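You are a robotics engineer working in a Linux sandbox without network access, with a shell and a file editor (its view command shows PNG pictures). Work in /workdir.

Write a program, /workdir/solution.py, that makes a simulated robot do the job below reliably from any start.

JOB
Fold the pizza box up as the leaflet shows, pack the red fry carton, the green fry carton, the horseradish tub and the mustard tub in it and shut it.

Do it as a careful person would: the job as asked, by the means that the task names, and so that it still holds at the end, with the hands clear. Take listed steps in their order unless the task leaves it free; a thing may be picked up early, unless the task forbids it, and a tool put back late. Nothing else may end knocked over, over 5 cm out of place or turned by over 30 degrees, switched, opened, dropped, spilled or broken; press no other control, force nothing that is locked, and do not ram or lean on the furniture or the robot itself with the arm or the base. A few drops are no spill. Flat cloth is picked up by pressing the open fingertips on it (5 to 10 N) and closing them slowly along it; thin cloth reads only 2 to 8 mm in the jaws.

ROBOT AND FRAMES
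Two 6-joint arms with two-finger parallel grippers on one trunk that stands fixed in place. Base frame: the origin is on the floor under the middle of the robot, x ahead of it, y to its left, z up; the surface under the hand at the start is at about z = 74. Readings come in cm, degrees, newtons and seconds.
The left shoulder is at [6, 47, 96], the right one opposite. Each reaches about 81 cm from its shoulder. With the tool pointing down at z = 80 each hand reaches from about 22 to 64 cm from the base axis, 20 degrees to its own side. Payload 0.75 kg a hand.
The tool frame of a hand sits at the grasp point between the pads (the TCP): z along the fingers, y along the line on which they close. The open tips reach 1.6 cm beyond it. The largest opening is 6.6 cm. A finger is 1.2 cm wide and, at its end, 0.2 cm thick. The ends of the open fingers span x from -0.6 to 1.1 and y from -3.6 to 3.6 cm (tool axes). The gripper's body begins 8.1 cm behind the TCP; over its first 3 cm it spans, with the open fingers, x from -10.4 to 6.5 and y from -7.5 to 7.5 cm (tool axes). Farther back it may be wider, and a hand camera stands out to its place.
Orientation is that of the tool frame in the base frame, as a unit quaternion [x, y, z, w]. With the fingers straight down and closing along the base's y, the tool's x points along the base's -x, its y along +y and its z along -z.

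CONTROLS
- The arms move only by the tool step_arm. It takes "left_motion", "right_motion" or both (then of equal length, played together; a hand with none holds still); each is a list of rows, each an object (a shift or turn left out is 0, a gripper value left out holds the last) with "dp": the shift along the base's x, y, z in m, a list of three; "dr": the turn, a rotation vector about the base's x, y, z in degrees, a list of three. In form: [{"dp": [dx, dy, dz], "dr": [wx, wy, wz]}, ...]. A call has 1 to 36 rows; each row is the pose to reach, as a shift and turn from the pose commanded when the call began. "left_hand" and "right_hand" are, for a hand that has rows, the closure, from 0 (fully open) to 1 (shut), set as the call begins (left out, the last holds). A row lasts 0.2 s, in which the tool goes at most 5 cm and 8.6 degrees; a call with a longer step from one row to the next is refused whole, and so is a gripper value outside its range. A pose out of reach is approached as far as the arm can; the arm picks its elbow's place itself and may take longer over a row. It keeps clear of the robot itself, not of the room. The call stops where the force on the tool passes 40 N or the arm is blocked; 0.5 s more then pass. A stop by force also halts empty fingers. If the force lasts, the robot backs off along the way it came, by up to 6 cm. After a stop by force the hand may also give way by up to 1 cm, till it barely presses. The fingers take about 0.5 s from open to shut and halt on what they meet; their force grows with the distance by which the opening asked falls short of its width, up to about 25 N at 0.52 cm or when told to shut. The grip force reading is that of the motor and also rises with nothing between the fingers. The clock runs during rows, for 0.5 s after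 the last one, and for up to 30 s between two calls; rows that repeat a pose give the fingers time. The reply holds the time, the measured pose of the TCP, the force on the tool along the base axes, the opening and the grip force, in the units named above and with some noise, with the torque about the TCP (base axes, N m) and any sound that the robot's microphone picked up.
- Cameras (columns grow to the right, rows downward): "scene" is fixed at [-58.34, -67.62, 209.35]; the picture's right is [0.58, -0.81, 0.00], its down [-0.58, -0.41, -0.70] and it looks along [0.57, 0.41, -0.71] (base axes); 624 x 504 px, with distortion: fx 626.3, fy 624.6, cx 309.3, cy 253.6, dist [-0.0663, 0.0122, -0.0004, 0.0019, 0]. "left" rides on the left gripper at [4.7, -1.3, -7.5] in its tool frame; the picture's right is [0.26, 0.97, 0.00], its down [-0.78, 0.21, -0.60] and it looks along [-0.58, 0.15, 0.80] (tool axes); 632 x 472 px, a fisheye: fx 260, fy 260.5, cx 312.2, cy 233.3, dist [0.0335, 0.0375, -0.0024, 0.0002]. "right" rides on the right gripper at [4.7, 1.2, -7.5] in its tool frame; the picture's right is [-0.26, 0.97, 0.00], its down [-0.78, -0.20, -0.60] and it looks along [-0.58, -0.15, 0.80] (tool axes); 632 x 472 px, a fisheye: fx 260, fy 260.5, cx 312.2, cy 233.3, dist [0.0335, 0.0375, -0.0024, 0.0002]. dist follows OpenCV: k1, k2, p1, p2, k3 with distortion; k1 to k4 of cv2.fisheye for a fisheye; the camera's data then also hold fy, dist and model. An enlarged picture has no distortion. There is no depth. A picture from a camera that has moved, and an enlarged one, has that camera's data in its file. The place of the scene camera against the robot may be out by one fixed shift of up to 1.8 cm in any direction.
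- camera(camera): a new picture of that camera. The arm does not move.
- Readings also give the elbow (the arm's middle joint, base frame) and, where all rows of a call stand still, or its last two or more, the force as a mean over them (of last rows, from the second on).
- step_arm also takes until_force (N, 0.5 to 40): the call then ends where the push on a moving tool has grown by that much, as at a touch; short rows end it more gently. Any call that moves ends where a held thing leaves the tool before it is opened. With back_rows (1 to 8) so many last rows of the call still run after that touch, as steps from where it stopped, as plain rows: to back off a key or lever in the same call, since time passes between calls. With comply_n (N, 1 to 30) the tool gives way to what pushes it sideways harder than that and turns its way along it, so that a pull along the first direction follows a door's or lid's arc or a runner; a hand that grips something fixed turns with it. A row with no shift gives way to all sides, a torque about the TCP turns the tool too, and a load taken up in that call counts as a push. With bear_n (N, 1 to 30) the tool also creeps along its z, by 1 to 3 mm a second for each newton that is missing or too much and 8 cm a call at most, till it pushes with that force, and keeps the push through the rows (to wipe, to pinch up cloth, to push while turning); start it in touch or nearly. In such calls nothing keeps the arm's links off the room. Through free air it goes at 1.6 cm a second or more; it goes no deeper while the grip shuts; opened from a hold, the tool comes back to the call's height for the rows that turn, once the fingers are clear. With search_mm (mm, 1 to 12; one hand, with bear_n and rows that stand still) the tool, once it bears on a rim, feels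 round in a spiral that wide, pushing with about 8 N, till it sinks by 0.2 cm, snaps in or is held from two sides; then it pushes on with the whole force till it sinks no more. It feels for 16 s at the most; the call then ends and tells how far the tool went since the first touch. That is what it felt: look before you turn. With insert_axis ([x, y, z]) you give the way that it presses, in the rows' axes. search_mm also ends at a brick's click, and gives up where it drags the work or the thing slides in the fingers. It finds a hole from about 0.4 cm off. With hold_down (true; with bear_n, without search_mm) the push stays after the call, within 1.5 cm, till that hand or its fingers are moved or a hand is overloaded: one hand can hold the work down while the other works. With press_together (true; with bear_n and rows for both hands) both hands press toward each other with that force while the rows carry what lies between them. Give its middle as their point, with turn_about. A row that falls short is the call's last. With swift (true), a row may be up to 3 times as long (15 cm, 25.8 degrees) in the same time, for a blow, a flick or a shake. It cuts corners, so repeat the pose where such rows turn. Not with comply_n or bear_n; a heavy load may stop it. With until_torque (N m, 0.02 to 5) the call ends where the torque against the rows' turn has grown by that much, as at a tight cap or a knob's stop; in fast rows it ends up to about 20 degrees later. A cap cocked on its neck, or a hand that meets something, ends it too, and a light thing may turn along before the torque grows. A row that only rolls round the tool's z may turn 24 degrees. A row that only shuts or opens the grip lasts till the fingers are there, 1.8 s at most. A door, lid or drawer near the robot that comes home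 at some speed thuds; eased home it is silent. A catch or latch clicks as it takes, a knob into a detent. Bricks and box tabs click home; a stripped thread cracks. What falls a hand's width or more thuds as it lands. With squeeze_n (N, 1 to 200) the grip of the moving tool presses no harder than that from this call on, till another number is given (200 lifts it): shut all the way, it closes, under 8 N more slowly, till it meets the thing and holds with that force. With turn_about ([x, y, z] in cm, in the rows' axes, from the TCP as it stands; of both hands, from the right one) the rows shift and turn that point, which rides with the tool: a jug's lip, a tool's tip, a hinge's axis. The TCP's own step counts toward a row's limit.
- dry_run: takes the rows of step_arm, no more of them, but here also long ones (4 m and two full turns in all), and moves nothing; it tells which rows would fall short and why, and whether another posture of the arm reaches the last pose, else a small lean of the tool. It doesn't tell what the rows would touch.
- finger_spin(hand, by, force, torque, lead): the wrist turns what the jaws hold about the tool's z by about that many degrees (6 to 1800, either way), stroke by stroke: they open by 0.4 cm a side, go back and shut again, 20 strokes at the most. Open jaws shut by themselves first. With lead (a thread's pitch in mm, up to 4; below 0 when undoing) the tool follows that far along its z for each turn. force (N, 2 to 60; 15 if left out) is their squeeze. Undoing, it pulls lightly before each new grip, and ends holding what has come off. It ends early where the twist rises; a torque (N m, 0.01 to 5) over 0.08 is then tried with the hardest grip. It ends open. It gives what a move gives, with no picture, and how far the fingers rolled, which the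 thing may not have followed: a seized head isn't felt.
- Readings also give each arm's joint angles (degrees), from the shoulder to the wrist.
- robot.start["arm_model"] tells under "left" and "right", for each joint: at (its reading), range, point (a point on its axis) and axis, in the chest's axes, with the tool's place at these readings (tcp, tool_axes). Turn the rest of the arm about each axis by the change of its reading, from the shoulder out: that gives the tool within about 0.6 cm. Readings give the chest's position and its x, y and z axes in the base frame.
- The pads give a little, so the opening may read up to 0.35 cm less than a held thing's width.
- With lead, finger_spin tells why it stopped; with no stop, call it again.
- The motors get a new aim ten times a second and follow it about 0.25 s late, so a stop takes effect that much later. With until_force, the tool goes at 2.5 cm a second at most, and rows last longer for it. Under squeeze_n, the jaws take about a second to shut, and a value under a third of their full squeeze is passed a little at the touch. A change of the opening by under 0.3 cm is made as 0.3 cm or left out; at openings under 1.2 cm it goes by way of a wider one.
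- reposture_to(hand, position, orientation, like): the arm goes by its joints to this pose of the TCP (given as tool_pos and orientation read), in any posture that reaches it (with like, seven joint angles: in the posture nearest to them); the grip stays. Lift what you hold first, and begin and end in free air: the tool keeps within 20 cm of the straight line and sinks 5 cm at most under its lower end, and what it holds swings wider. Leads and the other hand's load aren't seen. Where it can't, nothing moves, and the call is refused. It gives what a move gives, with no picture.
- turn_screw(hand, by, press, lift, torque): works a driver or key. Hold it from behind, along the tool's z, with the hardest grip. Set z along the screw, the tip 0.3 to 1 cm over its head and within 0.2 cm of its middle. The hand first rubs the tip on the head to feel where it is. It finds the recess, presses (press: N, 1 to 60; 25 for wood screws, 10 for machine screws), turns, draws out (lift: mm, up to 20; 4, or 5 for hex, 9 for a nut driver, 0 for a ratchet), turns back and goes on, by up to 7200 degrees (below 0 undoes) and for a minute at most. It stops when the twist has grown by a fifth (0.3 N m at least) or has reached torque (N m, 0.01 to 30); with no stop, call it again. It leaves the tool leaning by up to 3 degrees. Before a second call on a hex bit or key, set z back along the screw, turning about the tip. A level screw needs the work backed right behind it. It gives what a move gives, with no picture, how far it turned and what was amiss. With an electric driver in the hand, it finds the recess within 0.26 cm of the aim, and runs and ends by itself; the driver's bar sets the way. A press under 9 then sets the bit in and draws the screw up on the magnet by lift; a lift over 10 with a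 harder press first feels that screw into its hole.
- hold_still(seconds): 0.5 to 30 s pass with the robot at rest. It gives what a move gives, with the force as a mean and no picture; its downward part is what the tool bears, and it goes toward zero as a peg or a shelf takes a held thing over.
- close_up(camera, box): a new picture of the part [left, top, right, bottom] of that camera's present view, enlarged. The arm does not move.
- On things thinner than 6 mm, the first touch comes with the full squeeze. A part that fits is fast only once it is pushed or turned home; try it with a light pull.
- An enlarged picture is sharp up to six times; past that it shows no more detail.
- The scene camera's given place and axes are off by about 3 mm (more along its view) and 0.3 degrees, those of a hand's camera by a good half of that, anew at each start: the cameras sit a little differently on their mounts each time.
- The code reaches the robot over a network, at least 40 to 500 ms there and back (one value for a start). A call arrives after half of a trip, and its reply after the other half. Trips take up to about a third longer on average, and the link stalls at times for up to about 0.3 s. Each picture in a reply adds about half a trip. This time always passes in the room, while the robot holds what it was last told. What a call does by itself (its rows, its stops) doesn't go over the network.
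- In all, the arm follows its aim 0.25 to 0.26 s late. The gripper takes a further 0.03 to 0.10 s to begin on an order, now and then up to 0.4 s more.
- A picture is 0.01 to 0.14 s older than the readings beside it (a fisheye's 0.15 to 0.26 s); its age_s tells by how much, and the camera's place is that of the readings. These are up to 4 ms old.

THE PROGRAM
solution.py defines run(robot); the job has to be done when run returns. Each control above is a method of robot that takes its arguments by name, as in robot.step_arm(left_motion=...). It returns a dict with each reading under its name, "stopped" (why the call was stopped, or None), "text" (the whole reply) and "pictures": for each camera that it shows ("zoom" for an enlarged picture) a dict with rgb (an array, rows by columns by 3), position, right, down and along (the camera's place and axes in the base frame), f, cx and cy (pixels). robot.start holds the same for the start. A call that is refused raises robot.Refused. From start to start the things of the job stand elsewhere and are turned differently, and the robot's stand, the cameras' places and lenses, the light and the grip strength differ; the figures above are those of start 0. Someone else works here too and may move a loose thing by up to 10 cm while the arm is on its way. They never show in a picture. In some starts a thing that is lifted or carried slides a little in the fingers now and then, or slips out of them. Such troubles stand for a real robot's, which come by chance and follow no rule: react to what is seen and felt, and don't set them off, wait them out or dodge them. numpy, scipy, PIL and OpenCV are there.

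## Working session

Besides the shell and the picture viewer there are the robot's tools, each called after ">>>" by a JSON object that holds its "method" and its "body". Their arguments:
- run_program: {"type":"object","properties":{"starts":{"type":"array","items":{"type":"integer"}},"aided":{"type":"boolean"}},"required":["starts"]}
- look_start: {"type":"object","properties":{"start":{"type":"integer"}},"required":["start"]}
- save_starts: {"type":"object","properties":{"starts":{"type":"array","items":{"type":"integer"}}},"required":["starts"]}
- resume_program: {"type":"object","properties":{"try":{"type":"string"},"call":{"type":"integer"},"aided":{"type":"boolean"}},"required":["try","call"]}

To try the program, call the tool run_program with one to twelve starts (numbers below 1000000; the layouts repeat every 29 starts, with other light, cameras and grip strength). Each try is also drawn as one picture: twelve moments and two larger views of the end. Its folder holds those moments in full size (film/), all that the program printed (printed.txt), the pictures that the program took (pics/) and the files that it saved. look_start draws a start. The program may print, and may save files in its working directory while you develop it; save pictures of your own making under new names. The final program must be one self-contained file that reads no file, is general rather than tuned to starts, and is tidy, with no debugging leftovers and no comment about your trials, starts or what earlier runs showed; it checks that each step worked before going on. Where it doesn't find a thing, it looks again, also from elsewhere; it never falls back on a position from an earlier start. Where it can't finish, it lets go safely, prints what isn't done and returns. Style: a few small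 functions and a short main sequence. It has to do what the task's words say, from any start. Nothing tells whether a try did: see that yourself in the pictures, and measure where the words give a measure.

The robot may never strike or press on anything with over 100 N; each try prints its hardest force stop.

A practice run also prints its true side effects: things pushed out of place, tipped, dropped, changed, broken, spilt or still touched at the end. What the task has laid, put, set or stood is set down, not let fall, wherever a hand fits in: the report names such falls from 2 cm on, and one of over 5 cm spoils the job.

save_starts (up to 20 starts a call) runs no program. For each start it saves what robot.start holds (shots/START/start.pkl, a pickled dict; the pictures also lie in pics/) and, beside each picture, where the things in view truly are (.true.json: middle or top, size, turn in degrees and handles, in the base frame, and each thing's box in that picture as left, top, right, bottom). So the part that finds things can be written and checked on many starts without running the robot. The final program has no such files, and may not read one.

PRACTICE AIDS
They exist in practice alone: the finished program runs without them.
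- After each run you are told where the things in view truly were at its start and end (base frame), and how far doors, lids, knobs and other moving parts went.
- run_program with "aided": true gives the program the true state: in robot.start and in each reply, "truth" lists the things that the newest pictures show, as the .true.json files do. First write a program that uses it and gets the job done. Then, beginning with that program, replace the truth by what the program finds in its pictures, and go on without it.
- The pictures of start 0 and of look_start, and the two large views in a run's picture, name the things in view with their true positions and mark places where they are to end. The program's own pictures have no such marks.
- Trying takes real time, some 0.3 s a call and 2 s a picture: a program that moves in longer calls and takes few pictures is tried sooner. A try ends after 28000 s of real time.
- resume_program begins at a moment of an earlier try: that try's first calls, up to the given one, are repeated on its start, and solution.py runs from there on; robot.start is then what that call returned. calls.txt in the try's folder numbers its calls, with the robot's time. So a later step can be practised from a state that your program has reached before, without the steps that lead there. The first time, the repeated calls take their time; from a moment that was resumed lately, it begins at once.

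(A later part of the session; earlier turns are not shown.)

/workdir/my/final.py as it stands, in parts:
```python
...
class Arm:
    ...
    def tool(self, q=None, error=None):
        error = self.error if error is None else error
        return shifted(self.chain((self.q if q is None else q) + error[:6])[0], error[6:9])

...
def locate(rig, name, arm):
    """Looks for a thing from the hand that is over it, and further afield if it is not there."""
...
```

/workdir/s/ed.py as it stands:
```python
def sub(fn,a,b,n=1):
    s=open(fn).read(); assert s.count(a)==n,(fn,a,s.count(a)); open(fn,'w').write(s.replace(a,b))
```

```bash
cd /workdir/s; cat all.sh fake.py plan.py | head -120
```

```text
#!/bin/bash
cd /workdir/s; export OMP_NUM_THREADS=1 OPENBLAS_NUM_THREADS=1
L=${@:-$(seq 0 28)}; echo $L | tr ' ' '\n' | xargs -P${P:-2} -n4 python3 fake.py | sort -n | cut -c1-230
"""Offline stand-in: perfect arm, box that does what is expected."""
exec(open('/workdir/s/lib.py').read())
import traceback
class Fake:
    class Refused(Exception): pass
    def __init__(s,n): s.start=start(n); s.clock=0; s.rig=None; s.n=0; s.truth={}
    def reply(s):
        r={'stopped':None,'text':'click','clock':s.clock}; s.n+=1
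        for a in s.rig.arms:
            q=np.zeros(7); q[JOINTS]=a.goal; r[a.name+'_joint angles']=q; r[a.name+'_wrist_force']=[0,0,0]; r[a.name+'_finger_gap']=a.width
        return r
    def step_arm(s,**k):
        for a in s.rig.arms:
            if a.name+'_hand' in k: a.width={11:5.9,10:5.05}.get(k.get('squeeze_n'),OPEN*(1-k[a.name+'_hand']))
            if k.get(a.name+'_hand')==1: a.width=max(a.width,0.8 if sys._getframe(3).f_code.co_name in ('crimp','fold_inner','lock_inner') else 0.2)
            if sys._getframe(3).f_code.co_name=='fold_ear' and a.width>5: a.width=0.2
            rows=k.get(a.name+'_motion')
            if rows: n=len(rows)
        s.clock+=0.2*n+0.8; return s.reply()
    def hold_still(s,seconds): s.clock+=seconds; return s.reply()
    def reposture_to(s,**k): return s.reply()
def slipped(*a): return np.zeros(3)
def observe(rig,expect={},eyes=(),doubt=0):
    rig.box=rig.box.bent(expect); return rig.box
def locate(*a): pass
def tell(rig,tag,*a):
    if tag=='TROUBLE' or tag=='NOT DONE' and (a[0]!='clear_away' or LOG.count('again')>2): raise Stop(a)
    if tag=='NOT DONE': LOG.append('again')
class Stop(Exception): pass
def save(*a): pass
LOG=[]
def say(*a):
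    LOG.append(' '.join(map(str,a)))
Rig.note=_note
_choose=choose
def choose(rig,arm,options,poses,things,cost=lambda *o:0,alone=False,margin=5):
    if margin<5: LOG.append('room: TIGHT 1 1 1 1')
    options=list(options); arms=[arm]
    try: return _choose(rig,arm,options,poses,things,cost,alone,margin)
    except Failed:
        R=[(a,trial(a,poses(*o))) for a,o in product(arms,options)]; R=[(a,r) for a,r in R if r is not None]
        if not R:
            k=max(next((k for k in range(1,len(P)+1) if trial(a,P[:k]) is None)) for a,P in ((a,poses(*o)) for a,o in product(arms,options)))
            raise Failed(f'no reach (pose {k-1})')
        raise Failed('no room: %d reach, things %.1f, with other arm %.1f'%(len(R),*[max(min(room(rig,a,q,things,OPEN,FINGERS,al) for q in r) for a,r in R) for al in (True,False)]))
def prepared(n):
    f=Fake(n); rig=Rig(f); f.rig=rig; T=things(n); b=T['pizza box']; f.truth=T
    rig.box=Box((*b['centre'][:2],b['yaw']))
    for name in KINDS: rig.items[name]=trueitem(rig,name)
    fn=f'/tmp/chart{n}.pkl'
    if not os.path.exists(fn):
        rig.arms[0].error,rig.arms[1].error,rig.scene_error=pickle.load(open('/tmp/cal.pkl','rb'))[n]
        V=[View(rig,rig.scene)]+[View(rig,f.start['pictures'][a.name],a) for a in rig.arms]; _chart(rig,V)
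        pickle.dump((rig.edge,rig.fixed,rig.barred),open(fn,'wb'))
    rig.edge,rig.fixed,rig.barred=pickle.load(open(fn,'rb'))
    for a in rig.arms: a.error=np.zeros(15)
    global hand_view,overview,close_view,fit
    hand_view=close_view=fit=lambda *a,**k:None; overview=lambda rig:[]
    calibrate(rig,[])
    for a in rig.arms: park(rig,a)
    return rig
def where(e): return [(x.name,x.lineno) for x in traceback.extract_tb(e.__traceback__) if x.name not in ('<module>','ensure','job','work')]
def survey(rig): pass
def peek(*a): pass
def work(rig):
    global Rig
    keep=Rig; Rig=lambda robot: rig
    try: job(rig.robot)
    finally: Rig=keep
if __name__=='__main__':
  for n in map(int,[a for a in sys.argv[1:] if a!='-v']):
    t=time.time(); LOG.clear(); rig=prepared(n)
    try: work(rig); out=f'ok {rig.robot.clock:.0f}s {rig.robot.n} calls'
    except Stop as e: out=f'FAILED {e} {[l for l in LOG if l[:2]=="--"][-1:]}'
    if '-v' in sys.argv: print('\n'.join(LOG))
    print(n,'edge',rig.edge,out,[l[5:8]+('!' if l.endswith('False') else '%.0f'%np.linalg.norm(np.diff(np.array(re.findall(r'-?[\d.]+',l),float).reshape(2,2),axis=0))) for l in LOG if l[:4]=='room'],'cpu',round(time.time()-t),flush=True)
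import sys
argv=sys.argv[1:]; sys.argv=['x']; __name__='m'
exec(open('/workdir/s/fake.py').read())
def plan(rig,n,extra=[]):
    s=3.2; im=np.full((int(82*s),int(140*s),3),255,np.uint8)
    P=lambda p:(int((70-p[1])*s),int((92-p[0])*s))
    def dots(pts,c,r=1):
        for p in pts: cv2.circle(im,P(p),r,c,-1)
    dots(rig.barred,(225,225,225),2); dots(rig.fixed,(120,120,120))
    for pts,c in extra: dots(pts,c)
    for name,p in PANELS.items(): cv2.polylines(im,[np.array([P(q) for q in carry(rig.box.frames[name],np.c_[p[3],np.zeros(len(p[3]))])])],True,(40,90,140),1)
    for name,c in zip(KINDS,((0,0,255),(0,160,0),(200,0,200),(0,200,220))): dots(carry(rig.items[name],TOPS[name]),c,2)
    for a in rig.arms:
        for r in (27,58): cv2.circle(im,P(a.shoulder),int(r*s),(255,150,0),1)
    cv2.putText(im,str(n),(5,15),0,.5,(0,0,0)); cv2.rectangle(im,(0,0),im.shape[1::-1],(0,0,0))
    return im
if argv:
    ims=[]
    for n in map(int,argv):
        rig=prepared(n); ims.append(plan(rig,n,[(work_area(rig)[::3],(180,230,255))]))
    show(ims,3)
```

```bash
cd /workdir/s; python3 - <<'E'
from ed import sub
sub('fake.py','def locate(*a): pass','''def locate(*a): pass
_show=tubs_show
def spot(*a): return 0,None
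def tubs_show(rig,arm):
    r=_show(rig,arm); print('tubs',arm.name,arm.tool()[:3,3],rig.items['mustard tub'][:2,3],r); return r''')
E
time ./all.sh 8 22 13 19 0 5 17 26; python3 final.py /workdir/solution.py; wc -l ../solution.py; cp ../solution.py ../my/final_v2.py; diff ../my/final_v1.py ../my/final_v2.py
```

```text
0 edge 23.5 ok 724s 246 calls ['red24', 'gre34', 'gre48'] cpu 47
tubs left [32.41  9.29 96.  ] [32.71  9.17] False
tubs left [32.55  9.28 96.  ] [32.85  9.28] False
tubs left [32.58  9.35 96.  ] [32.88  9.37] False
tubs left [32.6   9.31 96.  ] [32.9   9.35] False
tubs left [36.07  7.15 96.  ] [36.37  7.17] False
tubs left [36.07  8.16 96.  ] [36.37  8.18] False
tubs right [32.06 -6.87 96.  ] [39.76 -6.89] False
tubs right [32.1  -6.88 96.  ] [39.8  -6.87] False
5 edge 27.5 ok 677s 234 calls ['hor4', 'gre12'] cpu 37
8 edge 27.5 ok 741s 252 calls ['red27', 'red46', 'gre12'] cpu 54
13 edge 32.5 ok 710s 243 calls ['red15', 'gre11', 'mus4'] cpu 46
17 edge 28.5 ok 684s 237 calls ['mus7', 'mus10'] cpu 42
19 edge 32.5 ok 728s 254 calls ['red6', 'hor3', 'gre7', 'mus6'] cpu 40
22 edge 22.5 ok 759s 261 calls ['red11', 'gre4', 'gre40', 'gre41', 'mus6'] cpu 59
26 edge 27.5 ok 731s 250 calls ['red26', 'red46', 'hor22', 'gre4'] cpu 50
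1769 lines; over 140: 0 max 139
longest functions [(37, 'raise_side'), (28, 'transfer'), (27, 'fit'), (26, 'travel'), (25, 'pry'), (25, 'play'), (24, 'track'), (23, 'push_ear')]
1768 ../solution.py
658a659,663
> def support(box, views):
>     """How many points of the box's outline lie on edges in the views."""
>     return sum((np.abs(Contour(box, view, 0.4).misses(box.rim())) < 0.2).sum() for view in views)
> 
> 
685d689
<     views = [close_view(rig, was.points(), 15), *views[1:]]
698c702
<     def better(attempt, margin):
---
>     def better(attempt, margin, least=0):
701c705
<         if found > share + margin:
---
>         if found > share + margin and support(rig.box, views) >= least:
714c718,719
<         share = better(lambda: seek(rig, views, was, loose), 0.07)
---
>         views = [close_view(rig, was.points(), 15), *views[1:]]
>         share = better(lambda: seek(rig, views, was, loose), 0.07, 1.25 * support(rig.box, views))
1436a1442,1466
> def tubs_show(rig, arm):
>     """Whether the packed tubs are still to be seen from above."""
>     tubs = [name for name, kind in KINDS.items() if kind is TUB]
>     x, y = np.mean([rig.items[name][:2, 3] for name in tubs], 0)
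>     with suppress(Failed):
>         park(rig, arm, x - 4, -arm.sign * y)
>     views = [hand_view(rig, arm)]
>     scores = [spot(views, name, grid((x, y), (12, 12), 0.25, TUB.height))[0] for name in tubs]
>     return min(scores) > TUB.score
> 
> 
> def find_lid(rig):
>     """Reads the angles of a lid that is not shut: it has sprung back half way, or it has not been bent at all."""
>     def fitness(guess):
>         rig.box = was.bent(guess)
>         match(rig, views, guess)
>         return support(rig.box, views)
> 
>     was, guesses = rig.box, [{'back': 52, 'lid': 54, 'flap': 45}, {'back': 30, 'lid': 0, 'flap': 60}]
>     views = [close_view(rig, np.concatenate([was.bent(guess).points() for guess in guesses]), 5)]
>     views += [hand_view(rig, arm) for arm in rig.arms]
>     likeliest, rig.box = max(guesses, key=fitness), was
>     track(rig, views, likeliest, ANY)
> 
> 
1439a1470
>     park(rig, arm)
1454c1485
<     if angles['back'] + angles[name] > 173:
---
>     if angles['back'] + angles[name] > 173 and not tubs_show(rig, helper):
1456c1487
<     observe(rig, {'back': 52, name: 54, 'flap': 45}, rig.arms)
---
>     find_lid(rig)
real	3m20.586s
user	6m8.752s
sys	0m1.048s
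```

>>> {"method": "run_program", "body": {"starts": [225,232,234,235,237,239,240,242,243,244,249,253], "aided": false}}

```text
start 225: the program ran to its end; ended at 1269 s after 558 calls; force stops 0; side effects: none; picture: runs/091_start225/film.png
truly, at the start (base frame, cm): pizza box middle [50.5, -3.0, 74.1], turned 6.0 degrees; red fry carton middle [39.4, -33.1, 75.2], turned -135.0 degrees; pizza box inside top [50.5, -2.8, 74.3], turned 6.0 degrees; green fry carton middle [59.8, -27.6, 75.2], turned 72.0 degrees; horseradish tub middle [29.2, 39.3, 75.3], turned 91.0 degrees; mustard tub middle [65.6, 38.3, 75.3], turned 5.0 degrees; pizza box left front ear middle [40.1, -16.4, 74.1], turned to -0.0 degrees (shut 90.0, open 0.0); pizza box left side middle [38.8, -4.3, 74.1], turned to 0.0 degrees (shut 90.0, open 0.0); pizza box left lid wing middle [37.2, 20.2, 74.1], turned to 0.0 degrees (shut 90.0, open 0.0); pizza box front wall middle [51.9, -15.2, 74.1], turned to -0.0 degrees (shut 90.0, open 0.0); pizza box wall top middle [52.2, -18.2, 74.1], turned to -0.0 degrees (shut 90.0, open 0.0); pizza box left back ear middle [37.5, 7.9, 74.1], turned to 0.0 degrees (shut 90.0, open 0.0); pizza box inner wall middle [52.5, -21.1, 74.1], turned to -0.0 degrees (shut 90.0, open 0.0); pizza box lid middle [47.9, 21.0, 74.1], turned to 0.0 degrees (shut 90.0, open 0.0); pizza box back wall middle [49.2, 9.3, 74.1], turned to -0.0 degrees (shut 90.0, open 0.0); pizza box lid flap middle [46.7, 32.3, 74.1], turned to 0.0 degrees (shut 90.0, open 0.0)
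truly, at the end (base frame, cm): pizza box middle [35.9, -2.6, 74.1], turned -7.0 degrees; pizza box inside top [35.9, -2.4, 74.3], turned -7.0 degrees; blue peg tin middle [42.0, -46.0, 75.5], turned -90.0 degrees; clothes peg middle [41.0, -55.5, 74.5], turned -90.0 degrees; pizza box wall top middle [34.8, -11.9, 79.5], turned to 81.2 degrees (shut 90.0, open 0.0); breaded fry middle [37.3, 61.7, 75.3], turned -93.0 degrees; pizza box left front ear middle [28.6, -11.2, 76.8], turned to 89.6 degrees (shut 90.0, open 0.0); pizza box front wall middle [34.8, -12.2, 76.8], turned to 89.5 degrees (shut 90.0, open 0.0); pizza box inner wall middle [34.8, -11.5, 76.9], turned to 98.0 degrees (shut 90.0, open 0.0); pizza box lid flap middle [34.9, -11.1, 76.6], turned to 85.8 degrees (shut 90.0, open 0.0); pizza box left back ear middle [30.8, 7.4, 76.8], turned to 89.6 degrees (shut 90.0, open 0.0); breaded fry middle [37.3, 66.9, 75.3], turned -89.0 degrees; pizza box back wall middle [37.0, 7.1, 76.8], turned to 88.0 degrees (shut 90.0, open 0.0); breaded fry middle [50.7, 61.7, 75.3], turned -89.0 degrees; pizza box lid middle [36.0, -1.9, 79.1], turned to 94.1 degrees (shut 90.0, open 0.0); breaded fry middle [37.3, 72.1, 75.3], turned -92.0 degrees
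truly, parts that move: pizza box left front ear turns from 90 (shut) to 0 (open) degrees: -0 at the start, -49.4 to 156.3 on the way, 89.6 at the end; pizza box left side turns from 90 (shut) to 0 (open) degrees: 0 at the start, 0 to 152.1 on the way, 89.6 at the end; pizza box left lid wing turns from 90 (shut) to 0 (open) degrees: 0 at the start, -0.3 to 172 on the way, 98.3 at the end; pizza box front wall turns from 90 (shut) to 0 (open) degrees: -0 at the start, -0.2 to 90.6 on the way, 89.5 at the end; pizza box wall top turns from 90 (shut) to 0 (open) degrees: -0 at the start, -0.1 to 94.5 on the way, 81.2 at the end; pizza box left back ear turns from 90 (shut) to 0 (open) degrees: 0 at the start, -49.4 to 172 on the way, 89.6 at the end; pizza box inner wall turns from 90 (shut) to 0 (open) degrees: -0 at the start, -0 to 109.5 on the way, 98 at the end; pizza box lid turns from 90 (shut) to 0 (open) degrees: 0 at the start, -7 to 94.1 on the way, 94.1 at the end

start 232: the program ran to its end; ended at 1049 s after 523 calls; force stops 0; side effects: none; picture: runs/091_start232/film.png
truly, at the start (base frame, cm): pizza box middle [44.7, 14.6, 74.1], turned 149.0 degrees; red fry carton middle [31.7, -28.6, 75.2], turned -10.0 degrees; pizza box inside top [44.6, 14.4, 74.3], turned 149.0 degrees; green fry carton middle [43.8, -28.6, 75.2], turned -162.0 degrees; horseradish tub middle [46.6, 41.4, 75.3], turned -18.0 degrees; mustard tub middle [34.0, 41.5, 75.3], turned -146.0 degrees; pizza box lid middle [32.5, -6.2, 74.1], turned to 0.0 degrees (shut 90.0, open 0.0); pizza box right lid wing middle [23.0, -1.0, 74.1], turned to 0.0 degrees (shut 90.0, open 0.0); pizza box lid flap middle [26.7, -16.0, 74.1], turned to 0.0 degrees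 (shut 90.0, open 0.0); pizza box left lid wing middle [41.6, -12.0, 74.1], turned to 0.0 degrees (shut 90.0, open 0.0); pizza box right front ear middle [40.8, 31.1, 74.1], turned to -0.0 degrees (shut 90.0, open 0.0); pizza box right side middle [34.5, 20.6, 74.1], turned to 0.0 degrees (shut 90.0, open 0.0); pizza box back wall middle [38.5, 4.0, 74.1], turned to -0.0 degrees (shut 90.0, open 0.0); pizza box right back ear middle [28.3, 10.0, 74.1], turned to 0.0 degrees (shut 90.0, open 0.0); pizza box front wall middle [51.0, 25.2, 74.1], turned to -0.0 degrees (shut 90.0, open 0.0); pizza box wall top middle [52.5, 27.8, 74.1], turned to -0.0 degrees (shut 90.0, open 0.0)
truly, at the end (base frame, cm): pizza box middle [35.6, 4.0, 74.1], turned -176.0 degrees; pizza box inside top [35.6, 3.8, 74.3], turned -176.0 degrees; blue peg tin middle [42.0, -46.0, 75.5], turned -90.0 degrees; pizza box wall top middle [35.0, 13.3, 79.5], turned to 81.7 degrees (shut 90.0, open 0.0); clothes peg middle [41.0, -55.5, 74.5], turned -90.0 degrees; pizza box front wall middle [34.9, 13.7, 76.8], turned to 89.5 degrees (shut 90.0, open 0.0); breaded fry middle [37.3, 61.7, 75.3], turned -93.0 degrees; pizza box inner wall middle [35.0, 13.0, 76.9], turned to 97.4 degrees (shut 90.0, open 0.0); pizza box lid flap middle [35.0, 12.5, 76.6], turned to 85.6 degrees (shut 90.0, open 0.0); breaded fry middle [37.3, 66.9, 75.3], turned -89.0 degrees; pizza box right back ear middle [29.9, -5.7, 76.8], turned to 90.2 degrees (shut 90.0, open 0.0); pizza box back wall middle [36.2, -5.7, 76.8], turned to 87.8 degrees (shut 90.0, open 0.0); pizza box right side middle [26.4, 3.4, 76.8], turned to 89.6 degrees (shut 90.0, open 0.0); pizza box lid middle [35.6, 3.3, 79.1], turned to 94.2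 degrees (shut 90.0, open 0.0); pizza box right lid wing middle [27.2, 3.1, 77.0], turned to 98.2 degrees (shut 90.0, open 0.0); breaded fry middle [37.3, 72.1, 75.3], turned -92.0 degrees
truly, parts that move: pizza box lid turns from 90 (shut) to 0 (open) degrees: 0 at the start, -7.4 to 94.2 on the way, 94.2 at the end; pizza box right lid wing turns from 90 (shut) to 0 (open) degrees: 0 at the start, -0.6 to 172 on the way, 98.2 at the end; pizza box lid flap turns from 90 (shut) to 0 (open) degrees: 0 at the start, -25.4 to 115.6 on the way, 85.6 at the end; pizza box left lid wing turns from 90 (shut) to 0 (open) degrees: 0 at the start, 0 to 172 on the way, 98.2 at the end; pizza box right front ear turns from 90 (shut) to 0 (open) degrees: -0 at the start, -58.1 to 150.3 on the way, 89.6 at the end; pizza box right side turns from 90 (shut) to 0 (open) degrees: 0 at the start, 0 to 154.6 on the way, 89.6 at the end; pizza box back wall turns from 90 (shut) to 0 (open) degrees: -0 at the start, -0 to 90.7 on the way, 87.8 at the end; pizza box right back ear turns from 90 (shut) to 0 (open) degrees: 0 at the start, -58.1 to 172 on the way, 90.2 at the end

start 234: the program ran to its end; ended at 1252 s after 532 calls; force stops 0; side effects: none; picture: runs/091_start234/film.png
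truly, at the start (base frame, cm): pizza box middle [43.4, 19.7, 74.1], turned 178.0 degrees; red fry carton middle [29.6, -24.0, 75.2], turned 162.0 degrees; pizza box inside top [43.4, 19.5, 74.3], turned 178.0 degrees; green fry carton middle [55.1, -21.2, 75.2], turned 137.0 degrees; horseradish tub middle [57.0, 51.5, 75.3], turned -121.0 degrees; mustard tub middle [25.1, 50.8, 75.3], turned 114.0 degrees; pizza box right lid wing middle [31.6, -4.4, 74.1], turned to 0.0 degrees (shut 90.0, open 0.0); pizza box right back ear middle [31.1, 7.9, 74.1], turned to 0.0 degrees (shut 90.0, open 0.0); pizza box lid middle [42.4, -4.5, 74.1], turned to 0.0 degrees (shut 90.0, open 0.0); pizza box back wall middle [42.9, 7.3, 74.1], turned to -0.0 degrees (shut 90.0, open 0.0); pizza box right side middle [31.6, 20.1, 74.1], turned to 0.0 degrees (shut 90.0, open 0.0); pizza box inner wall middle [44.1, 37.9, 74.1], turned to -0.0 degrees (shut 90.0, open 0.0); pizza box right front ear middle [32.1, 32.4, 74.1], turned to -0.0 degrees (shut 90.0, open 0.0); pizza box wall top middle [44.0, 35.0, 74.1], turned to -0.0 degrees (shut 90.0, open 0.0); pizza box front wall middle [43.9, 32.0, 74.1], turned to -0.0 degrees (shut 90.0, open 0.0); pizza box lid flap middle [41.9, -15.8, 74.1], turned to 0.0 degrees (shut 90.0, open 0.0)
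truly, at the end (base frame, cm): pizza box middle [35.7, 4.0, 74.1], turned -172.0 degrees; pizza box inside top [35.7, 3.8, 74.3], turned -172.0 degrees; blue peg tin middle [37.0, -41.0, 75.5], turned -90.0 degrees; clothes peg middle [36.0, -50.5, 74.5], turned -90.0 degrees; pizza box wall top middle [34.4, 13.3, 79.5], turned to 80.4 degrees (shut 90.0, open 0.0); pizza box right front ear middle [28.2, 12.4, 76.8], turned to 89.6 degrees (shut 90.0, open 0.0); pizza box front wall middle [34.3, 13.6, 76.8], turned to 89.5 degrees (shut 90.0, open 0.0); pizza box inner wall middle [34.4, 12.9, 77.0], turned to 98.7 degrees (shut 90.0, open 0.0); pizza box lid flap middle [34.5, 12.4, 77.2], turned to 87.5 degrees (shut 90.0, open 0.0); breaded fry middle [32.3, 66.7, 75.3], turned -93.0 degrees; pizza box right back ear middle [30.7, -6.0, 76.8], turned to 91.0 degrees (shut 90.0, open 0.0); red napkin middle [58.1, -47.4, 75.8], its own corners [[59.9, -48.1, 74.8], [63.3, -55.5, 75.0], [55.9, -58.9, 74.1], [47.9, -37.2, 74.1]], 33% lying open; pizza box back wall middle [37.0, -5.7, 76.8], turned to 87.7 degrees (shut 90.0, open 0.0); pizza box lid middle [35.8, 3.3, 79.4], turned to 92.2 degrees (shut 90.0, open 0.0); breaded fry middle [32.3, 71.9, 75.3], turned -89.0 degrees; breaded fry middle [45.7, 66.7, 75.3], turned -89.0 degrees
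truly, parts that move: pizza box right lid wing turns from 90 (shut) to 0 (open) degrees: 0 at the start, -0.1 to 172 on the way, 98.9 at the end; pizza box right back ear turns from 90 (shut) to 0 (open) degrees: 0 at the start, -59 to 172 on the way, 91 at the end; pizza box lid turns from 90 (shut) to 0 (open) degrees: 0 at the start, -7.9 to 92.2 on the way, 92.2 at the end; pizza box back wall turns from 90 (shut) to 0 (open) degrees: -0 at the start, -0 to 90.8 on the way, 87.7 at the end; pizza box right side turns from 90 (shut) to 0 (open) degrees: 0 at the start, 0 to 154.9 on the way, 89.3 at the end; pizza box inner wall turns from 90 (shut) to 0 (open) degrees: -0 at the start, -0 to 109.6 on the way, 98.7 at the end; pizza box right front ear turns from 90 (shut) to 0 (open) degrees: -0 at the start, -59 to 150.9 on the way, 89.6 at the end; pizza box wall top turns from 90 (shut) to 0 (open) degrees: -0 at the start, -0 to 96.7 on the way, 80.4 at the end

start 235: the program ran to its end; ended at 1069 s after 557 calls; force stops 2, the hardest at 54 N; side effects: none; picture: runs/091_start235/film.png
truly, at the start (base frame, cm): pizza box middle [37.3, 16.7, 74.1], turned 163.0 degrees; red fry carton middle [32.6, -28.2, 75.2], turned -12.0 degrees; pizza box inside top [37.2, 16.5, 74.3], turned 163.0 degrees; green fry carton middle [70.9, -26.2, 75.2], turned 141.0 degrees; horseradish tub middle [69.6, 35.2, 75.3], turned -70.0 degrees; mustard tub middle [57.7, 44.4, 75.3], turned -173.0 degrees; pizza box lid middle [30.3, -6.4, 74.1], turned to -0.0 degrees (shut 90.0, open 0.0); pizza box left lid wing middle [40.5, -9.9, 74.1], turned to 0.0 degrees (shut 90.0, open 0.0); pizza box lid flap middle [27.0, -17.2, 74.1], turned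 to 0.0 degrees (shut 90.0, open 0.0); pizza box back wall middle [33.7, 4.9, 74.1], turned to -0.0 degrees (shut 90.0, open 0.0); pizza box left back ear middle [45.0, 1.5, 74.1], turned to 0.0 degrees (shut 90.0, open 0.0); pizza box right lid wing middle [19.8, -3.6, 74.1], turned to 0.0 degrees (shut 90.0, open 0.0); pizza box front wall middle [40.9, 28.5, 74.1], turned to -0.0 degrees (shut 90.0, open 0.0); pizza box wall top middle [41.7, 31.3, 74.1], turned to -0.0 degrees (shut 90.0, open 0.0); pizza box right front ear middle [29.5, 31.8, 74.1], turned to -0.0 degrees (shut 90.0, open 0.0); pizza box inner wall middle [42.6, 34.2, 74.1], turned to -0.0 degrees (shut 90.0, open 0.0)
truly, at the end (base frame, cm): pizza box middle [35.8, 4.0, 74.1], turned -174.0 degrees; pizza box inside top [35.8, 3.8, 74.3], turned -174.0 degrees; blue peg tin middle [42.0, -46.0, 75.5], turned -90.0 degrees; pizza box wall top middle [34.8, 13.3, 79.5], turned to 80.5 degrees (shut 90.0, open 0.0); clothes peg middle [41.0, -55.5, 74.5], turned -90.0 degrees; pizza box right front ear middle [28.6, 12.7, 76.8], turned to 89.6 degrees (shut 90.0, open 0.0); pizza box front wall middle [34.8, 13.6, 76.8], turned to 89.5 degrees (shut 90.0, open 0.0); pizza box inner wall middle [34.9, 12.9, 77.0], turned to 98.6 degrees (shut 90.0, open 0.0); breaded fry middle [37.3, 61.7, 75.3], turned -93.0 degrees; pizza box lid flap middle [34.9, 12.5, 76.6], turned to 85.6 degrees (shut 90.0, open 0.0); breaded fry middle [37.3, 66.9, 75.3], turned -89.0 degrees; pizza box right back ear middle [30.5, -5.9, 76.8], turned to 89.8 degrees (shut 90.0, open 0.0); pizza box back wall middle [36.7, -5.7, 76.8], turned to 87.8 degrees (shut 90.0, open 0.0); breaded fry middle [50.7, 61.7, 75.3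], turned -89.0 degrees; pizza box lid middle [35.8, 3.3, 79.1], turned to 94.3 degrees (shut 90.0, open 0.0); pizza box right side middle [26.6, 3.1, 76.8], turned to 89.6 degrees (shut 90.0, open 0.0)
truly, parts that move: pizza box lid turns from 90 (shut) to 0 (open) degrees: -0 at the start, -8.1 to 94.3 on the way, 94.3 at the end; pizza box left lid wing turns from 90 (shut) to 0 (open) degrees: 0 at the start, 0 to 172 on the way, 97.9 at the end; pizza box lid flap turns from 90 (shut) to 0 (open) degrees: 0 at the start, -19.9 to 115.3 on the way, 85.6 at the end; pizza box back wall turns from 90 (shut) to 0 (open) degrees: -0 at the start, -0 to 90.8 on the way, 87.8 at the end; pizza box left back ear turns from 90 (shut) to 0 (open) degrees: 0 at the start, -28.1 to 172 on the way, 89.8 at the end; pizza box right lid wing turns from 90 (shut) to 0 (open) degrees: 0 at the start, -0.1 to 172 on the way, 97.9 at the end; pizza box front wall turns from 90 (shut) to 0 (open) degrees: -0 at the start, -0.2 to 90.5 on the way, 89.5 at the end; pizza box wall top turns from 90 (shut) to 0 (open) degrees: -0 at the start, -0.1 to 95.6 on the way, 80.5 at the end

start 237: the program ran to its end; ended at 1284 s after 548 calls; force stops 1, the hardest at 49 N; side effects: none; picture: runs/091_start237/film.png
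truly, at the start (base frame, cm): pizza box middle [41.1, 10.1, 74.1], turned -168.0 degrees; red fry carton middle [51.9, -34.3, 75.2], turned -29.0 degrees; pizza box inside top [41.2, 9.9, 74.3], turned -168.0 degrees; green fry carton middle [68.0, -22.2, 75.2], turned 116.0 degrees; horseradish tub middle [34.0, 35.9, 75.3], turned -116.0 degrees; mustard tub middle [47.6, 41.4, 75.3], turned 103.0 degrees; pizza box right back ear middle [32.1, -4.3, 74.1], turned to 0.0 degrees (shut 90.0, open 0.0); pizza box right lid wing middle [35.6, -16.1, 74.1], turned to 0.0 degrees (shut 90.0, open 0.0); pizza box back wall middle [43.7, -2.0, 74.1], turned to -0.0 degrees (shut 90.0, open 0.0); pizza box wall top middle [38.0, 25.1, 74.1], turned to -0.0 degrees (shut 90.0, open 0.0); pizza box inner wall middle [37.4, 27.9, 74.1], turned to -0.0 degrees (shut 90.0, open 0.0); pizza box front wall middle [38.6, 22.1, 74.1], turned to -0.0 degrees (shut 90.0, open 0.0); pizza box lid middle [46.1, -13.6, 74.1], turned to 0.0 degrees (shut 90.0, open 0.0); pizza box right side middle [29.6, 7.6, 74.1], turned to 0.0 degrees (shut 90.0, open 0.0); pizza box right front ear middle [27.1, 19.6, 74.1], turned to -0.0 degrees (shut 90.0, open 0.0); pizza box left front ear middle [50.2, 24.5, 74.1], turned to -0.0 degrees (shut 90.0, open 0.0)
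truly, at the end (base frame, cm): pizza box middle [35.8, 3.9, 74.1], turned -175.0 degrees; pizza box inside top [35.8, 3.7, 74.3], turned -175.0 degrees; pizza box wall top middle [35.0, 13.2, 79.5], turned to 80.8 degrees (shut 90.0, open 0.0); breaded fry middle [42.3, 56.7, 75.3], turned -93.0 degrees; blue peg tin middle [47.0, -51.0, 75.5], turned -90.0 degrees; pizza box right front ear middle [28.8, 12.7, 76.8], turned to 89.6 degrees (shut 90.0, open 0.0); pizza box front wall middle [35.0, 13.5, 76.8], turned to 89.5 degrees (shut 90.0, open 0.0); pizza box inner wall middle [35.1, 12.8, 76.9], turned to 98.4 degrees (shut 90.0, open 0.0); pizza box lid flap middle [35.1, 12.4, 76.7], turned to 86.0 degrees (shut 90.0, open 0.0); breaded fry middle [42.3, 61.9, 75.3], turned -89.0 degrees; pizza box right back ear middle [30.4, -5.9, 76.8], turned to 89.8 degrees (shut 90.0, open 0.0); pizza box back wall middle [36.6, -5.8, 76.8], turned to 87.8 degrees (shut 90.0, open 0.0); breaded fry middle [42.3, 67.1, 75.3], turned -92.0 degrees; pizza box lid middle [35.9, 3.2, 79.2], turned to 93.8 degrees (shut 90.0, open 0.0); pizza box right side middle [26.7, 3.1, 76.8], turned to 89.5 degrees (shut 90.0, open 0.0); breaded fry middle [55.7, 56.7, 75.3], turned -89.0 degrees
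truly, parts that move: pizza box right back ear turns from 90 (shut) to 0 (open) degrees: 0 at the start, -59.5 to 172 on the way, 89.8 at the end; pizza box right lid wing turns from 90 (shut) to 0 (open) degrees: 0 at the start, 0 to 172 on the way, 97.9 at the end; pizza box back wall turns from 90 (shut) to 0 (open) degrees: -0 at the start, -0 to 90.7 on the way, 87.8 at the end; pizza box wall top turns from 90 (shut) to 0 (open) degrees: -0 at the start, -0 to 96.7 on the way, 80.8 at the end; pizza box inner wall turns from 90 (shut) to 0 (open) degrees: -0 at the start, -0 to 109.8 on the way, 98.4 at the end; pizza box front wall turns from 90 (shut) to 0 (open) degrees: -0 at the start, -0.2 to 90.5 on the way, 89.5 at the end; pizza box lid turns from 90 (shut) to 0 (open) degrees: 0 at the start, -7.2 to 93.8 on the way, 93.8 at the end; pizza box right side turns from 90 (shut) to 0 (open) degrees: 0 at the start, 0 to 155 on the way, 89.5 at the end

start 239: the program ran to its end; ended at 1125 s after 534 calls; force stops 0; side effects: none; picture: runs/091_start239/film.png
truly, at the start (base frame, cm): pizza box middle [41.7, 9.4, 74.1], turned 177.0 degrees; red fry carton middle [42.0, -34.7, 75.2], turned 66.0 degrees; pizza box inside top [41.7, 9.3, 74.3], turned 177.0 degrees; green fry carton middle [73.6, -26.4, 75.2], turned -144.0 degrees; horseradish tub middle [42.8, 44.9, 75.3], turned 29.0 degrees; mustard tub middle [56.5, 46.0, 75.3], turned 98.0 degrees; pizza box right lid wing middle [29.8, -14.5, 74.1], turned to 0.0 degrees (shut 90.0, open 0.0); pizza box right back ear middle [29.4, -2.3, 74.1], turned to 0.0 degrees (shut 90.0, open 0.0); pizza box lid middle [40.6, -14.7, 74.1], turned to 0.0 degrees (shut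 90.0, open 0.0); pizza box back wall middle [41.2, -2.9, 74.1], turned to -0.0 degrees (shut 90.0, open 0.0); pizza box front wall middle [42.3, 21.8, 74.1], turned to -0.0 degrees (shut 90.0, open 0.0); pizza box right front ear middle [30.5, 22.2, 74.1], turned to -0.0 degrees (shut 90.0, open 0.0); pizza box wall top middle [42.4, 24.7, 74.1], turned to -0.0 degrees (shut 90.0, open 0.0); pizza box inner wall middle [42.5, 27.7, 74.1], turned to -0.0 degrees (shut 90.0, open 0.0); pizza box right side middle [29.9, 10.0, 74.1], turned to 0.0 degrees (shut 90.0, open 0.0); pizza box lid flap middle [40.1, -26.0, 74.1], turned to 0.0 degrees (shut 90.0, open 0.0)
truly, at the end (base frame, cm): pizza box middle [36.6, 4.6, 74.1], turned -171.0 degrees; pizza box inside top [36.6, 4.4, 74.3], turned -171.0 degrees; pizza box wall top middle [35.1, 13.8, 79.5], turned to 80.5 degrees (shut 90.0, open 0.0); blue peg tin middle [47.0, -51.0, 75.5], turned -90.0 degrees; pizza box front wall middle [35.1, 14.1, 76.8], turned to 89.5 degrees (shut 90.0, open 0.0); breaded fry middle [42.3, 56.7, 75.3], turned -93.0 degrees; pizza box inner wall middle [35.2, 13.4, 77.0], turned to 98.6 degrees (shut 90.0, open 0.0); pizza box lid flap middle [35.3, 13.0, 76.6], turned to 85.6 degrees (shut 90.0, open 0.0); breaded fry middle [42.3, 61.9, 75.3], turned -89.0 degrees; clothes peg middle [46.0, -60.5, 74.5], turned -90.0 degrees; pizza box right back ear middle [31.9, -5.6, 76.8], turned to 89.8 degrees (shut 90.0, open 0.0); breaded fry middle [42.3, 67.1, 75.3], turned -92.0 degrees; pizza box lid middle [36.7, 3.9, 79.1], turned to 94.3 degrees (shut 90.0, open 0.0); pizza box back wall middle [38.2, -5.1, 76.8], turned to 87.8 degrees (shut 90.0, open 0.0); pizza box right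 side middle [27.6, 3.1, 76.8], turned to 89.6 degrees (shut 90.0, open 0.0); pizza box right lid wing middle [28.3, 2.8, 77.0], turned to 97.0 degrees (shut 90.0, open 0.0)
truly, parts that move: pizza box right lid wing turns from 90 (shut) to 0 (open) degrees: 0 at the start, 0 to 172 on the way, 97 at the end; pizza box right back ear turns from 90 (shut) to 0 (open) degrees: 0 at the start, -44.3 to 169.5 on the way, 89.8 at the end; pizza box lid turns from 90 (shut) to 0 (open) degrees: 0 at the start, -13 to 94.3 on the way, 94.3 at the end; pizza box back wall turns from 90 (shut) to 0 (open) degrees: -0 at the start, -0.8 to 90.7 on the way, 87.8 at the end; pizza box front wall turns from 90 (shut) to 0 (open) degrees: -0 at the start, -0.2 to 90.5 on the way, 89.5 at the end; pizza box right front ear turns from 90 (shut) to 0 (open) degrees: -0 at the start, -44.4 to 151.2 on the way, 89.6 at the end; pizza box wall top turns from 90 (shut) to 0 (open) degrees: -0 at the start, -0 to 96.9 on the way, 80.5 at the end; pizza box inner wall turns from 90 (shut) to 0 (open) degrees: -0 at the start, -0 to 109.6 on the way, 98.6 at the end

start 240: the program ran to its end; ended at 1103 s after 531 calls; force stops 0; side effects: none; picture: runs/091_start240/film.png
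truly, at the start (base frame, cm): pizza box middle [46.5, 8.8, 74.1], turned -13.0 degrees; red fry carton middle [40.0, -24.6, 75.2], turned -35.0 degrees; pizza box inside top [46.5, 8.9, 74.3], turned -13.0 degrees; green fry carton middle [67.2, -23.6, 75.2], turned 106.0 degrees; horseradish tub middle [33.1, 39.0, 75.3], turned 18.0 degrees; mustard tub middle [45.7, 54.1, 75.3], turned -145.0 degrees; pizza box left back ear middle [37.8, 23.4, 74.1], turned to 0.0 degrees (shut 90.0, open 0.0); pizza box left front ear middle [32.2, -0.4, 74.1], turned to -0.0 degrees (shut 90.0, open 0.0); pizza box left side middle [35.0, 11.5, 74.1], turned to 0.0 degrees (shut 90.0, open 0.0); pizza box inner wall middle [42.3, -9.0, 74.1], turned to -0.0 degrees (shut 90.0, open 0.0); pizza box wall top middle [42.9, -6.1, 74.1], turned to -0.0 degrees (shut 90.0, open 0.0); pizza box left lid wing middle [41.6, 35.1, 74.1], turned to 0.0 degrees (shut 90.0, open 0.0); pizza box back wall middle [49.3, 20.8, 74.1], turned to -0.0 degrees (shut 90.0, open 0.0); pizza box front wall middle [43.6, -3.2, 74.1], turned to -0.0 degrees (shut 90.0, open 0.0); pizza box lid middle [52.0, 32.2, 74.1], turned to 0.0 degrees (shut 90.0, open 0.0); pizza box right back ear middle [60.8, 18.0, 74.1], turned to 0.0 degrees (shut 90.0, open 0.0)
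truly, at the end (base frame, cm): pizza box middle [37.0, -2.6, 74.1], turned -4.0 degrees; pizza box inside top [37.0, -2.5, 74.3], turned -4.0 degrees; blue peg tin middle [47.0, -41.0, 75.5], turned -90.0 degrees; clothes peg middle [46.0, -50.5, 74.5], turned -90.0 degrees; pizza box wall top middle [36.3, -12.0, 79.5], turned to 80.4 degrees (shut 90.0, open 0.0); pizza box front wall middle [36.3, -12.3, 76.8], turned to 89.5 degrees (shut 90.0, open 0.0); pizza box lid flap middle [36.4, -11.2, 77.6], turned to 89.1 degrees (shut 90.0, open 0.0); pizza box inner wall middle [36.3, -11.6, 77.0], turned to 98.8 degrees (shut 90.0, open 0.0); pizza box left back ear middle [31.3, 7.0, 76.8], turned to 91.4 degrees (shut 90.0, open 0.0); pizza box back wall middle [37.6, 7.1, 76.8], turned to 88.3 degrees (shut 90.0, open 0.0); breaded fry middle [42.3, 66.7, 75.3], turned -93.0 degrees; pizza box left lid wing middle [28.6, -1.8, 77.5], turned to 97.9 degrees (shut 90.0, open 0.0); pizza box left side middle [27.8, -2.0, 76.8], turned to 89.4 degrees (shut 90.0, open 0.0); pizza box lid middle [37.0, -2.0, 79.6], turned to 90.7 degrees (shut 90.0, open 0.0); breaded fry middle [42.3, 71.9, 75.3], turned -89.0 degrees
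truly, parts that move: pizza box left back ear turns from 90 (shut) to 0 (open) degrees: 0 at the start, -42.6 to 172 on the way, 91.4 at the end; pizza box left front ear turns from 90 (shut) to 0 (open) degrees: -0 at the start, -42.6 to 156.4 on the way, 89.6 at the end; pizza box left side turns from 90 (shut) to 0 (open) degrees: 0 at the start, 0 to 150.3 on the way, 89.4 at the end; pizza box inner wall turns from 90 (shut) to 0 (open) degrees: -0 at the start, -0 to 109.7 on the way, 98.8 at the end; pizza box wall top turns from 90 (shut) to 0 (open) degrees: -0 at the start, -0 to 97.4 on the way, 80.4 at the end; pizza box left lid wing turns from 90 (shut) to 0 (open) degrees: 0 at the start, 0 to 172 on the way, 97.9 at the end; pizza box back wall turns from 90 (shut) to 0 (open) degrees: -0 at the start, -0 to 90.8 on the way, 88.3 at the end; pizza box front wall turns from 90 (shut) to 0 (open) degrees: -0 at the start, -0.2 to 90.4 on the way, 89.5 at the end

start 242: the program ran to its end; ended at 93 s after 45 calls; force stops 0; side effects: none; picture: runs/091_start242/film.png
truly, at the start (base frame, cm): pizza box middle [39.8, 7.1, 74.1], turned 174.0 degrees; red fry carton middle [47.0, -33.5, 75.2], turned -67.0 degrees; pizza box inside top [39.8, 7.0, 74.3], turned 174.0 degrees; green fry carton middle [64.3, -25.5, 75.2], turned -145.0 degrees; horseradish tub middle [37.9, 39.4, 75.3], turned 161.0 degrees; mustard tub middle [61.9, 28.0, 75.3], turned 138.0 degrees; pizza box front wall middle [41.1, 19.4, 74.1], turned to -0.0 degrees (shut 90.0, open 0.0); pizza box wall top middle [41.5, 22.4, 74.1], turned to -0.0 degrees (shut 90.0, open 0.0); pizza box right front ear middle [29.4, 20.6, 74.1], turned to -0.0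 degrees (shut 90.0, open 0.0); pizza box inner wall middle [41.8, 25.3, 74.1], turned to -0.0 degrees (shut 90.0, open 0.0); pizza box back wall middle [38.4, -5.1, 74.1], turned to -0.0 degrees (shut 90.0, open 0.0); pizza box lid middle [37.2, -16.8, 74.1], turned to 0.0 degrees (shut 90.0, open 0.0); pizza box right back ear middle [26.7, -3.8, 74.1], turned to 0.0 degrees (shut 90.0, open 0.0); pizza box right lid wing middle [26.4, -16.0, 74.1], turned to 0.0 degrees (shut 90.0, open 0.0); pizza box right side middle [28.0, 8.4, 74.1], turned to -0.0 degrees (shut 90.0, open 0.0); pizza box left lid wing middle [47.9, -18.4, 74.1], turned to 0.0 degrees (shut 90.0, open 0.0)
truly, at the end (base frame, cm): pizza box middle [39.8, 7.1, 74.1], turned 174.0 degrees; red fry carton middle [47.0, -33.5, 75.2], turned -67.0 degrees; pizza box inside top [39.8, 7.0, 74.3], turned 174.0 degrees; green fry carton middle [64.3, -25.5, 75.2], turned -145.0 degrees; horseradish tub middle [37.9, 39.4, 75.3], turned 161.0 degrees; mustard tub middle [61.9, 28.0, 75.3], turned 138.0 degrees; pizza box lid flap middle [35.9, -28.1, 74.1], turned to 0.0 degrees (shut 90.0, open 0.0); pizza box right front ear middle [29.4, 20.6, 74.1], turned to -0.0 degrees (shut 90.0, open 0.0); pizza box inner wall middle [41.8, 25.3, 74.1], turned to -0.0 degrees (shut 90.0, open 0.0); pizza box wall top middle [41.5, 22.4, 74.1], turned to -0.0 degrees (shut 90.0, open 0.0); pizza box right lid wing middle [26.4, -16.0, 74.1], turned to 0.0 degrees (shut 90.0, open 0.0); pizza box front wall middle [41.1, 19.4, 74.1], turned to -0.0 degrees (shut 90.0, open 0.0); breaded fry middle [42.3, 56.7, 75.3], turned -93.0 degrees; blue peg tin middle [47.0, -51.0, 75.5], turned -90.0 degrees; pizza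 box lid middle [37.2, -16.8, 74.1], turned to 0.0 degrees (shut 90.0, open 0.0); breaded fry middle [42.3, 61.9, 75.3], turned -89.0 degrees
truly, parts that move: pizza box front wall turns from 90 (shut) to 0 (open) degrees: -0 at the start, -0 to -0 on the way, -0 at the end; pizza box wall top turns from 90 (shut) to 0 (open) degrees: -0 at the start, -0 to -0 on the way, -0 at the end; pizza box right front ear turns from 90 (shut) to 0 (open) degrees: -0 at the start, -0 to -0 on the way, -0 at the end; pizza box inner wall turns from 90 (shut) to 0 (open) degrees: -0 at the start, -0 to -0 on the way, -0 at the end; pizza box back wall turns from 90 (shut) to 0 (open) degrees: -0 at the start, -0 to -0 on the way, -0 at the end; pizza box lid turns from 90 (shut) to 0 (open) degrees: 0 at the start, 0 to 0 on the way, 0 at the end; pizza box right back ear turns from 90 (shut) to 0 (open) degrees: 0 at the start, 0 to 0 on the way, 0 at the end; pizza box right lid wing turns from 90 (shut) to 0 (open) degrees: 0 at the start, 0 to 0 on the way, 0 at the end
Stopped: the mustard tub is not to be seen. Not done: the whole job

start 243: the program ran to its end; ended at 1059 s after 512 calls; force stops 0; side effects: none; picture: runs/091_start243/film.png
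truly, at the start (base frame, cm): pizza box middle [44.0, 13.5, 74.1], turned 177.0 degrees; red fry carton middle [42.1, -33.1, 75.2], turned 29.0 degrees; pizza box inside top [44.0, 13.3, 74.3], turned 177.0 degrees; green fry carton middle [70.3, -29.5, 75.2], turned -51.0 degrees; horseradish tub middle [40.5, 45.8, 75.3], turned 60.0 degrees; mustard tub middle [52.9, 41.2, 75.3], turned -7.0 degrees; pizza box right lid wing middle [32.2, -10.5, 74.1], turned to 0.0 degrees (shut 90.0, open 0.0); pizza box right back ear middle [31.7, 1.8, 74.1], turned to 0.0 degrees (shut 90.0, open 0.0); pizza box lid middle [43.0, -10.6, 74.1], turned to 0.0 degrees (shut 90.0, open 0.0); pizza box back wall middle [43.5, 1.2, 74.1], turned to -0.0 degrees (shut 90.0, open 0.0); pizza box lid flap middle [42.5, -22.0, 74.1], turned to 0.0 degrees (shut 90.0, open 0.0); pizza box right front ear middle [32.8, 26.2, 74.1], turned to -0.0 degrees (shut 90.0, open 0.0); pizza box left lid wing middle [53.7, -11.5, 74.1], turned to 0.0 degrees (shut 90.0, open 0.0); pizza box right side middle [32.2, 14.0, 74.1], turned to 0.0 degrees (shut 90.0, open 0.0); pizza box front wall middle [44.6, 25.8, 74.1], turned to -0.0 degrees (shut 90.0, open 0.0); pizza box left back ear middle [55.3, 0.7, 74.1], turned to 0.0 degrees (shut 90.0, open 0.0)
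truly, at the end (base frame, cm): pizza box middle [36.9, 4.2, 74.1], turned -175.0 degrees; pizza box inside top [37.0, 4.0, 74.3], turned -175.0 degrees; blue peg tin middle [42.0, -51.0, 75.5], turned -90.0 degrees; breaded fry middle [37.3, 56.7, 75.3], turned -93.0 degrees; pizza box wall top middle [36.1, 13.5, 79.5], turned to 80.4 degrees (shut 90.0, open 0.0); pizza box front wall middle [36.0, 13.8, 76.8], turned to 89.5 degrees (shut 90.0, open 0.0); breaded fry middle [37.3, 61.9, 75.3], turned -89.0 degrees; pizza box inner wall middle [36.1, 13.1, 77.0], turned to 98.7 degrees (shut 90.0, open 0.0); pizza box lid flap middle [36.1, 12.7, 76.6], turned to 86.0 degrees (shut 90.0, open 0.0); clothes peg middle [41.0, -60.5, 74.5], turned -90.0 degrees; breaded fry middle [50.7, 56.7, 75.3], turned -89.0 degrees; breaded fry middle [37.3, 67.1, 75.3], turned -92.0 degrees; steel fry tray middle [44.0, 64.5, 74.6], turned -90.0 degrees; pizza box right back ear middle [31.6, -5.6, 76.8], turned to 90.6 degrees (shut 90.0, open 0.0); breaded fry middle [50.7, 61.9, 75.3], turned -92.0 degrees; pizza box back wall middle [37.9, -5.5, 76.8], turned to 88.1 degrees (shut 90.0, open 0.0)
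truly, parts that move: pizza box right lid wing turns from 90 (shut) to 0 (open) degrees: 0 at the start, -0.2 to 172 on the way, 98 at the end; pizza box right back ear turns from 90 (shut) to 0 (open) degrees: 0 at the start, -63.5 to 172 on the way, 90.6 at the end; pizza box lid turns from 90 (shut) to 0 (open) degrees: 0 at the start, -7.1 to 93.9 on the way, 93.9 at the end; pizza box back wall turns from 90 (shut) to 0 (open) degrees: -0 at the start, -0 to 90.8 on the way, 88.1 at the end; pizza box lid flap turns from 90 (shut) to 0 (open) degrees: 0 at the start, -22.2 to 116.5 on the way, 86 at the end; pizza box right front ear turns from 90 (shut) to 0 (open) degrees: -0 at the start, -63.6 to 151.5 on the way, 89.6 at the end; pizza box left lid wing turns from 90 (shut) to 0 (open) degrees: 0 at the start, 0 to 172 on the way, 97.7 at the end; pizza box right side turns from 90 (shut) to 0 (open) degrees: 0 at the start, 0 to 156.3 on the way, 89.6 at the end

start 244: the program ran to its end; ended at 1103 s after 529 calls; force stops 0; side effects: none; picture: runs/091_start244/film.png
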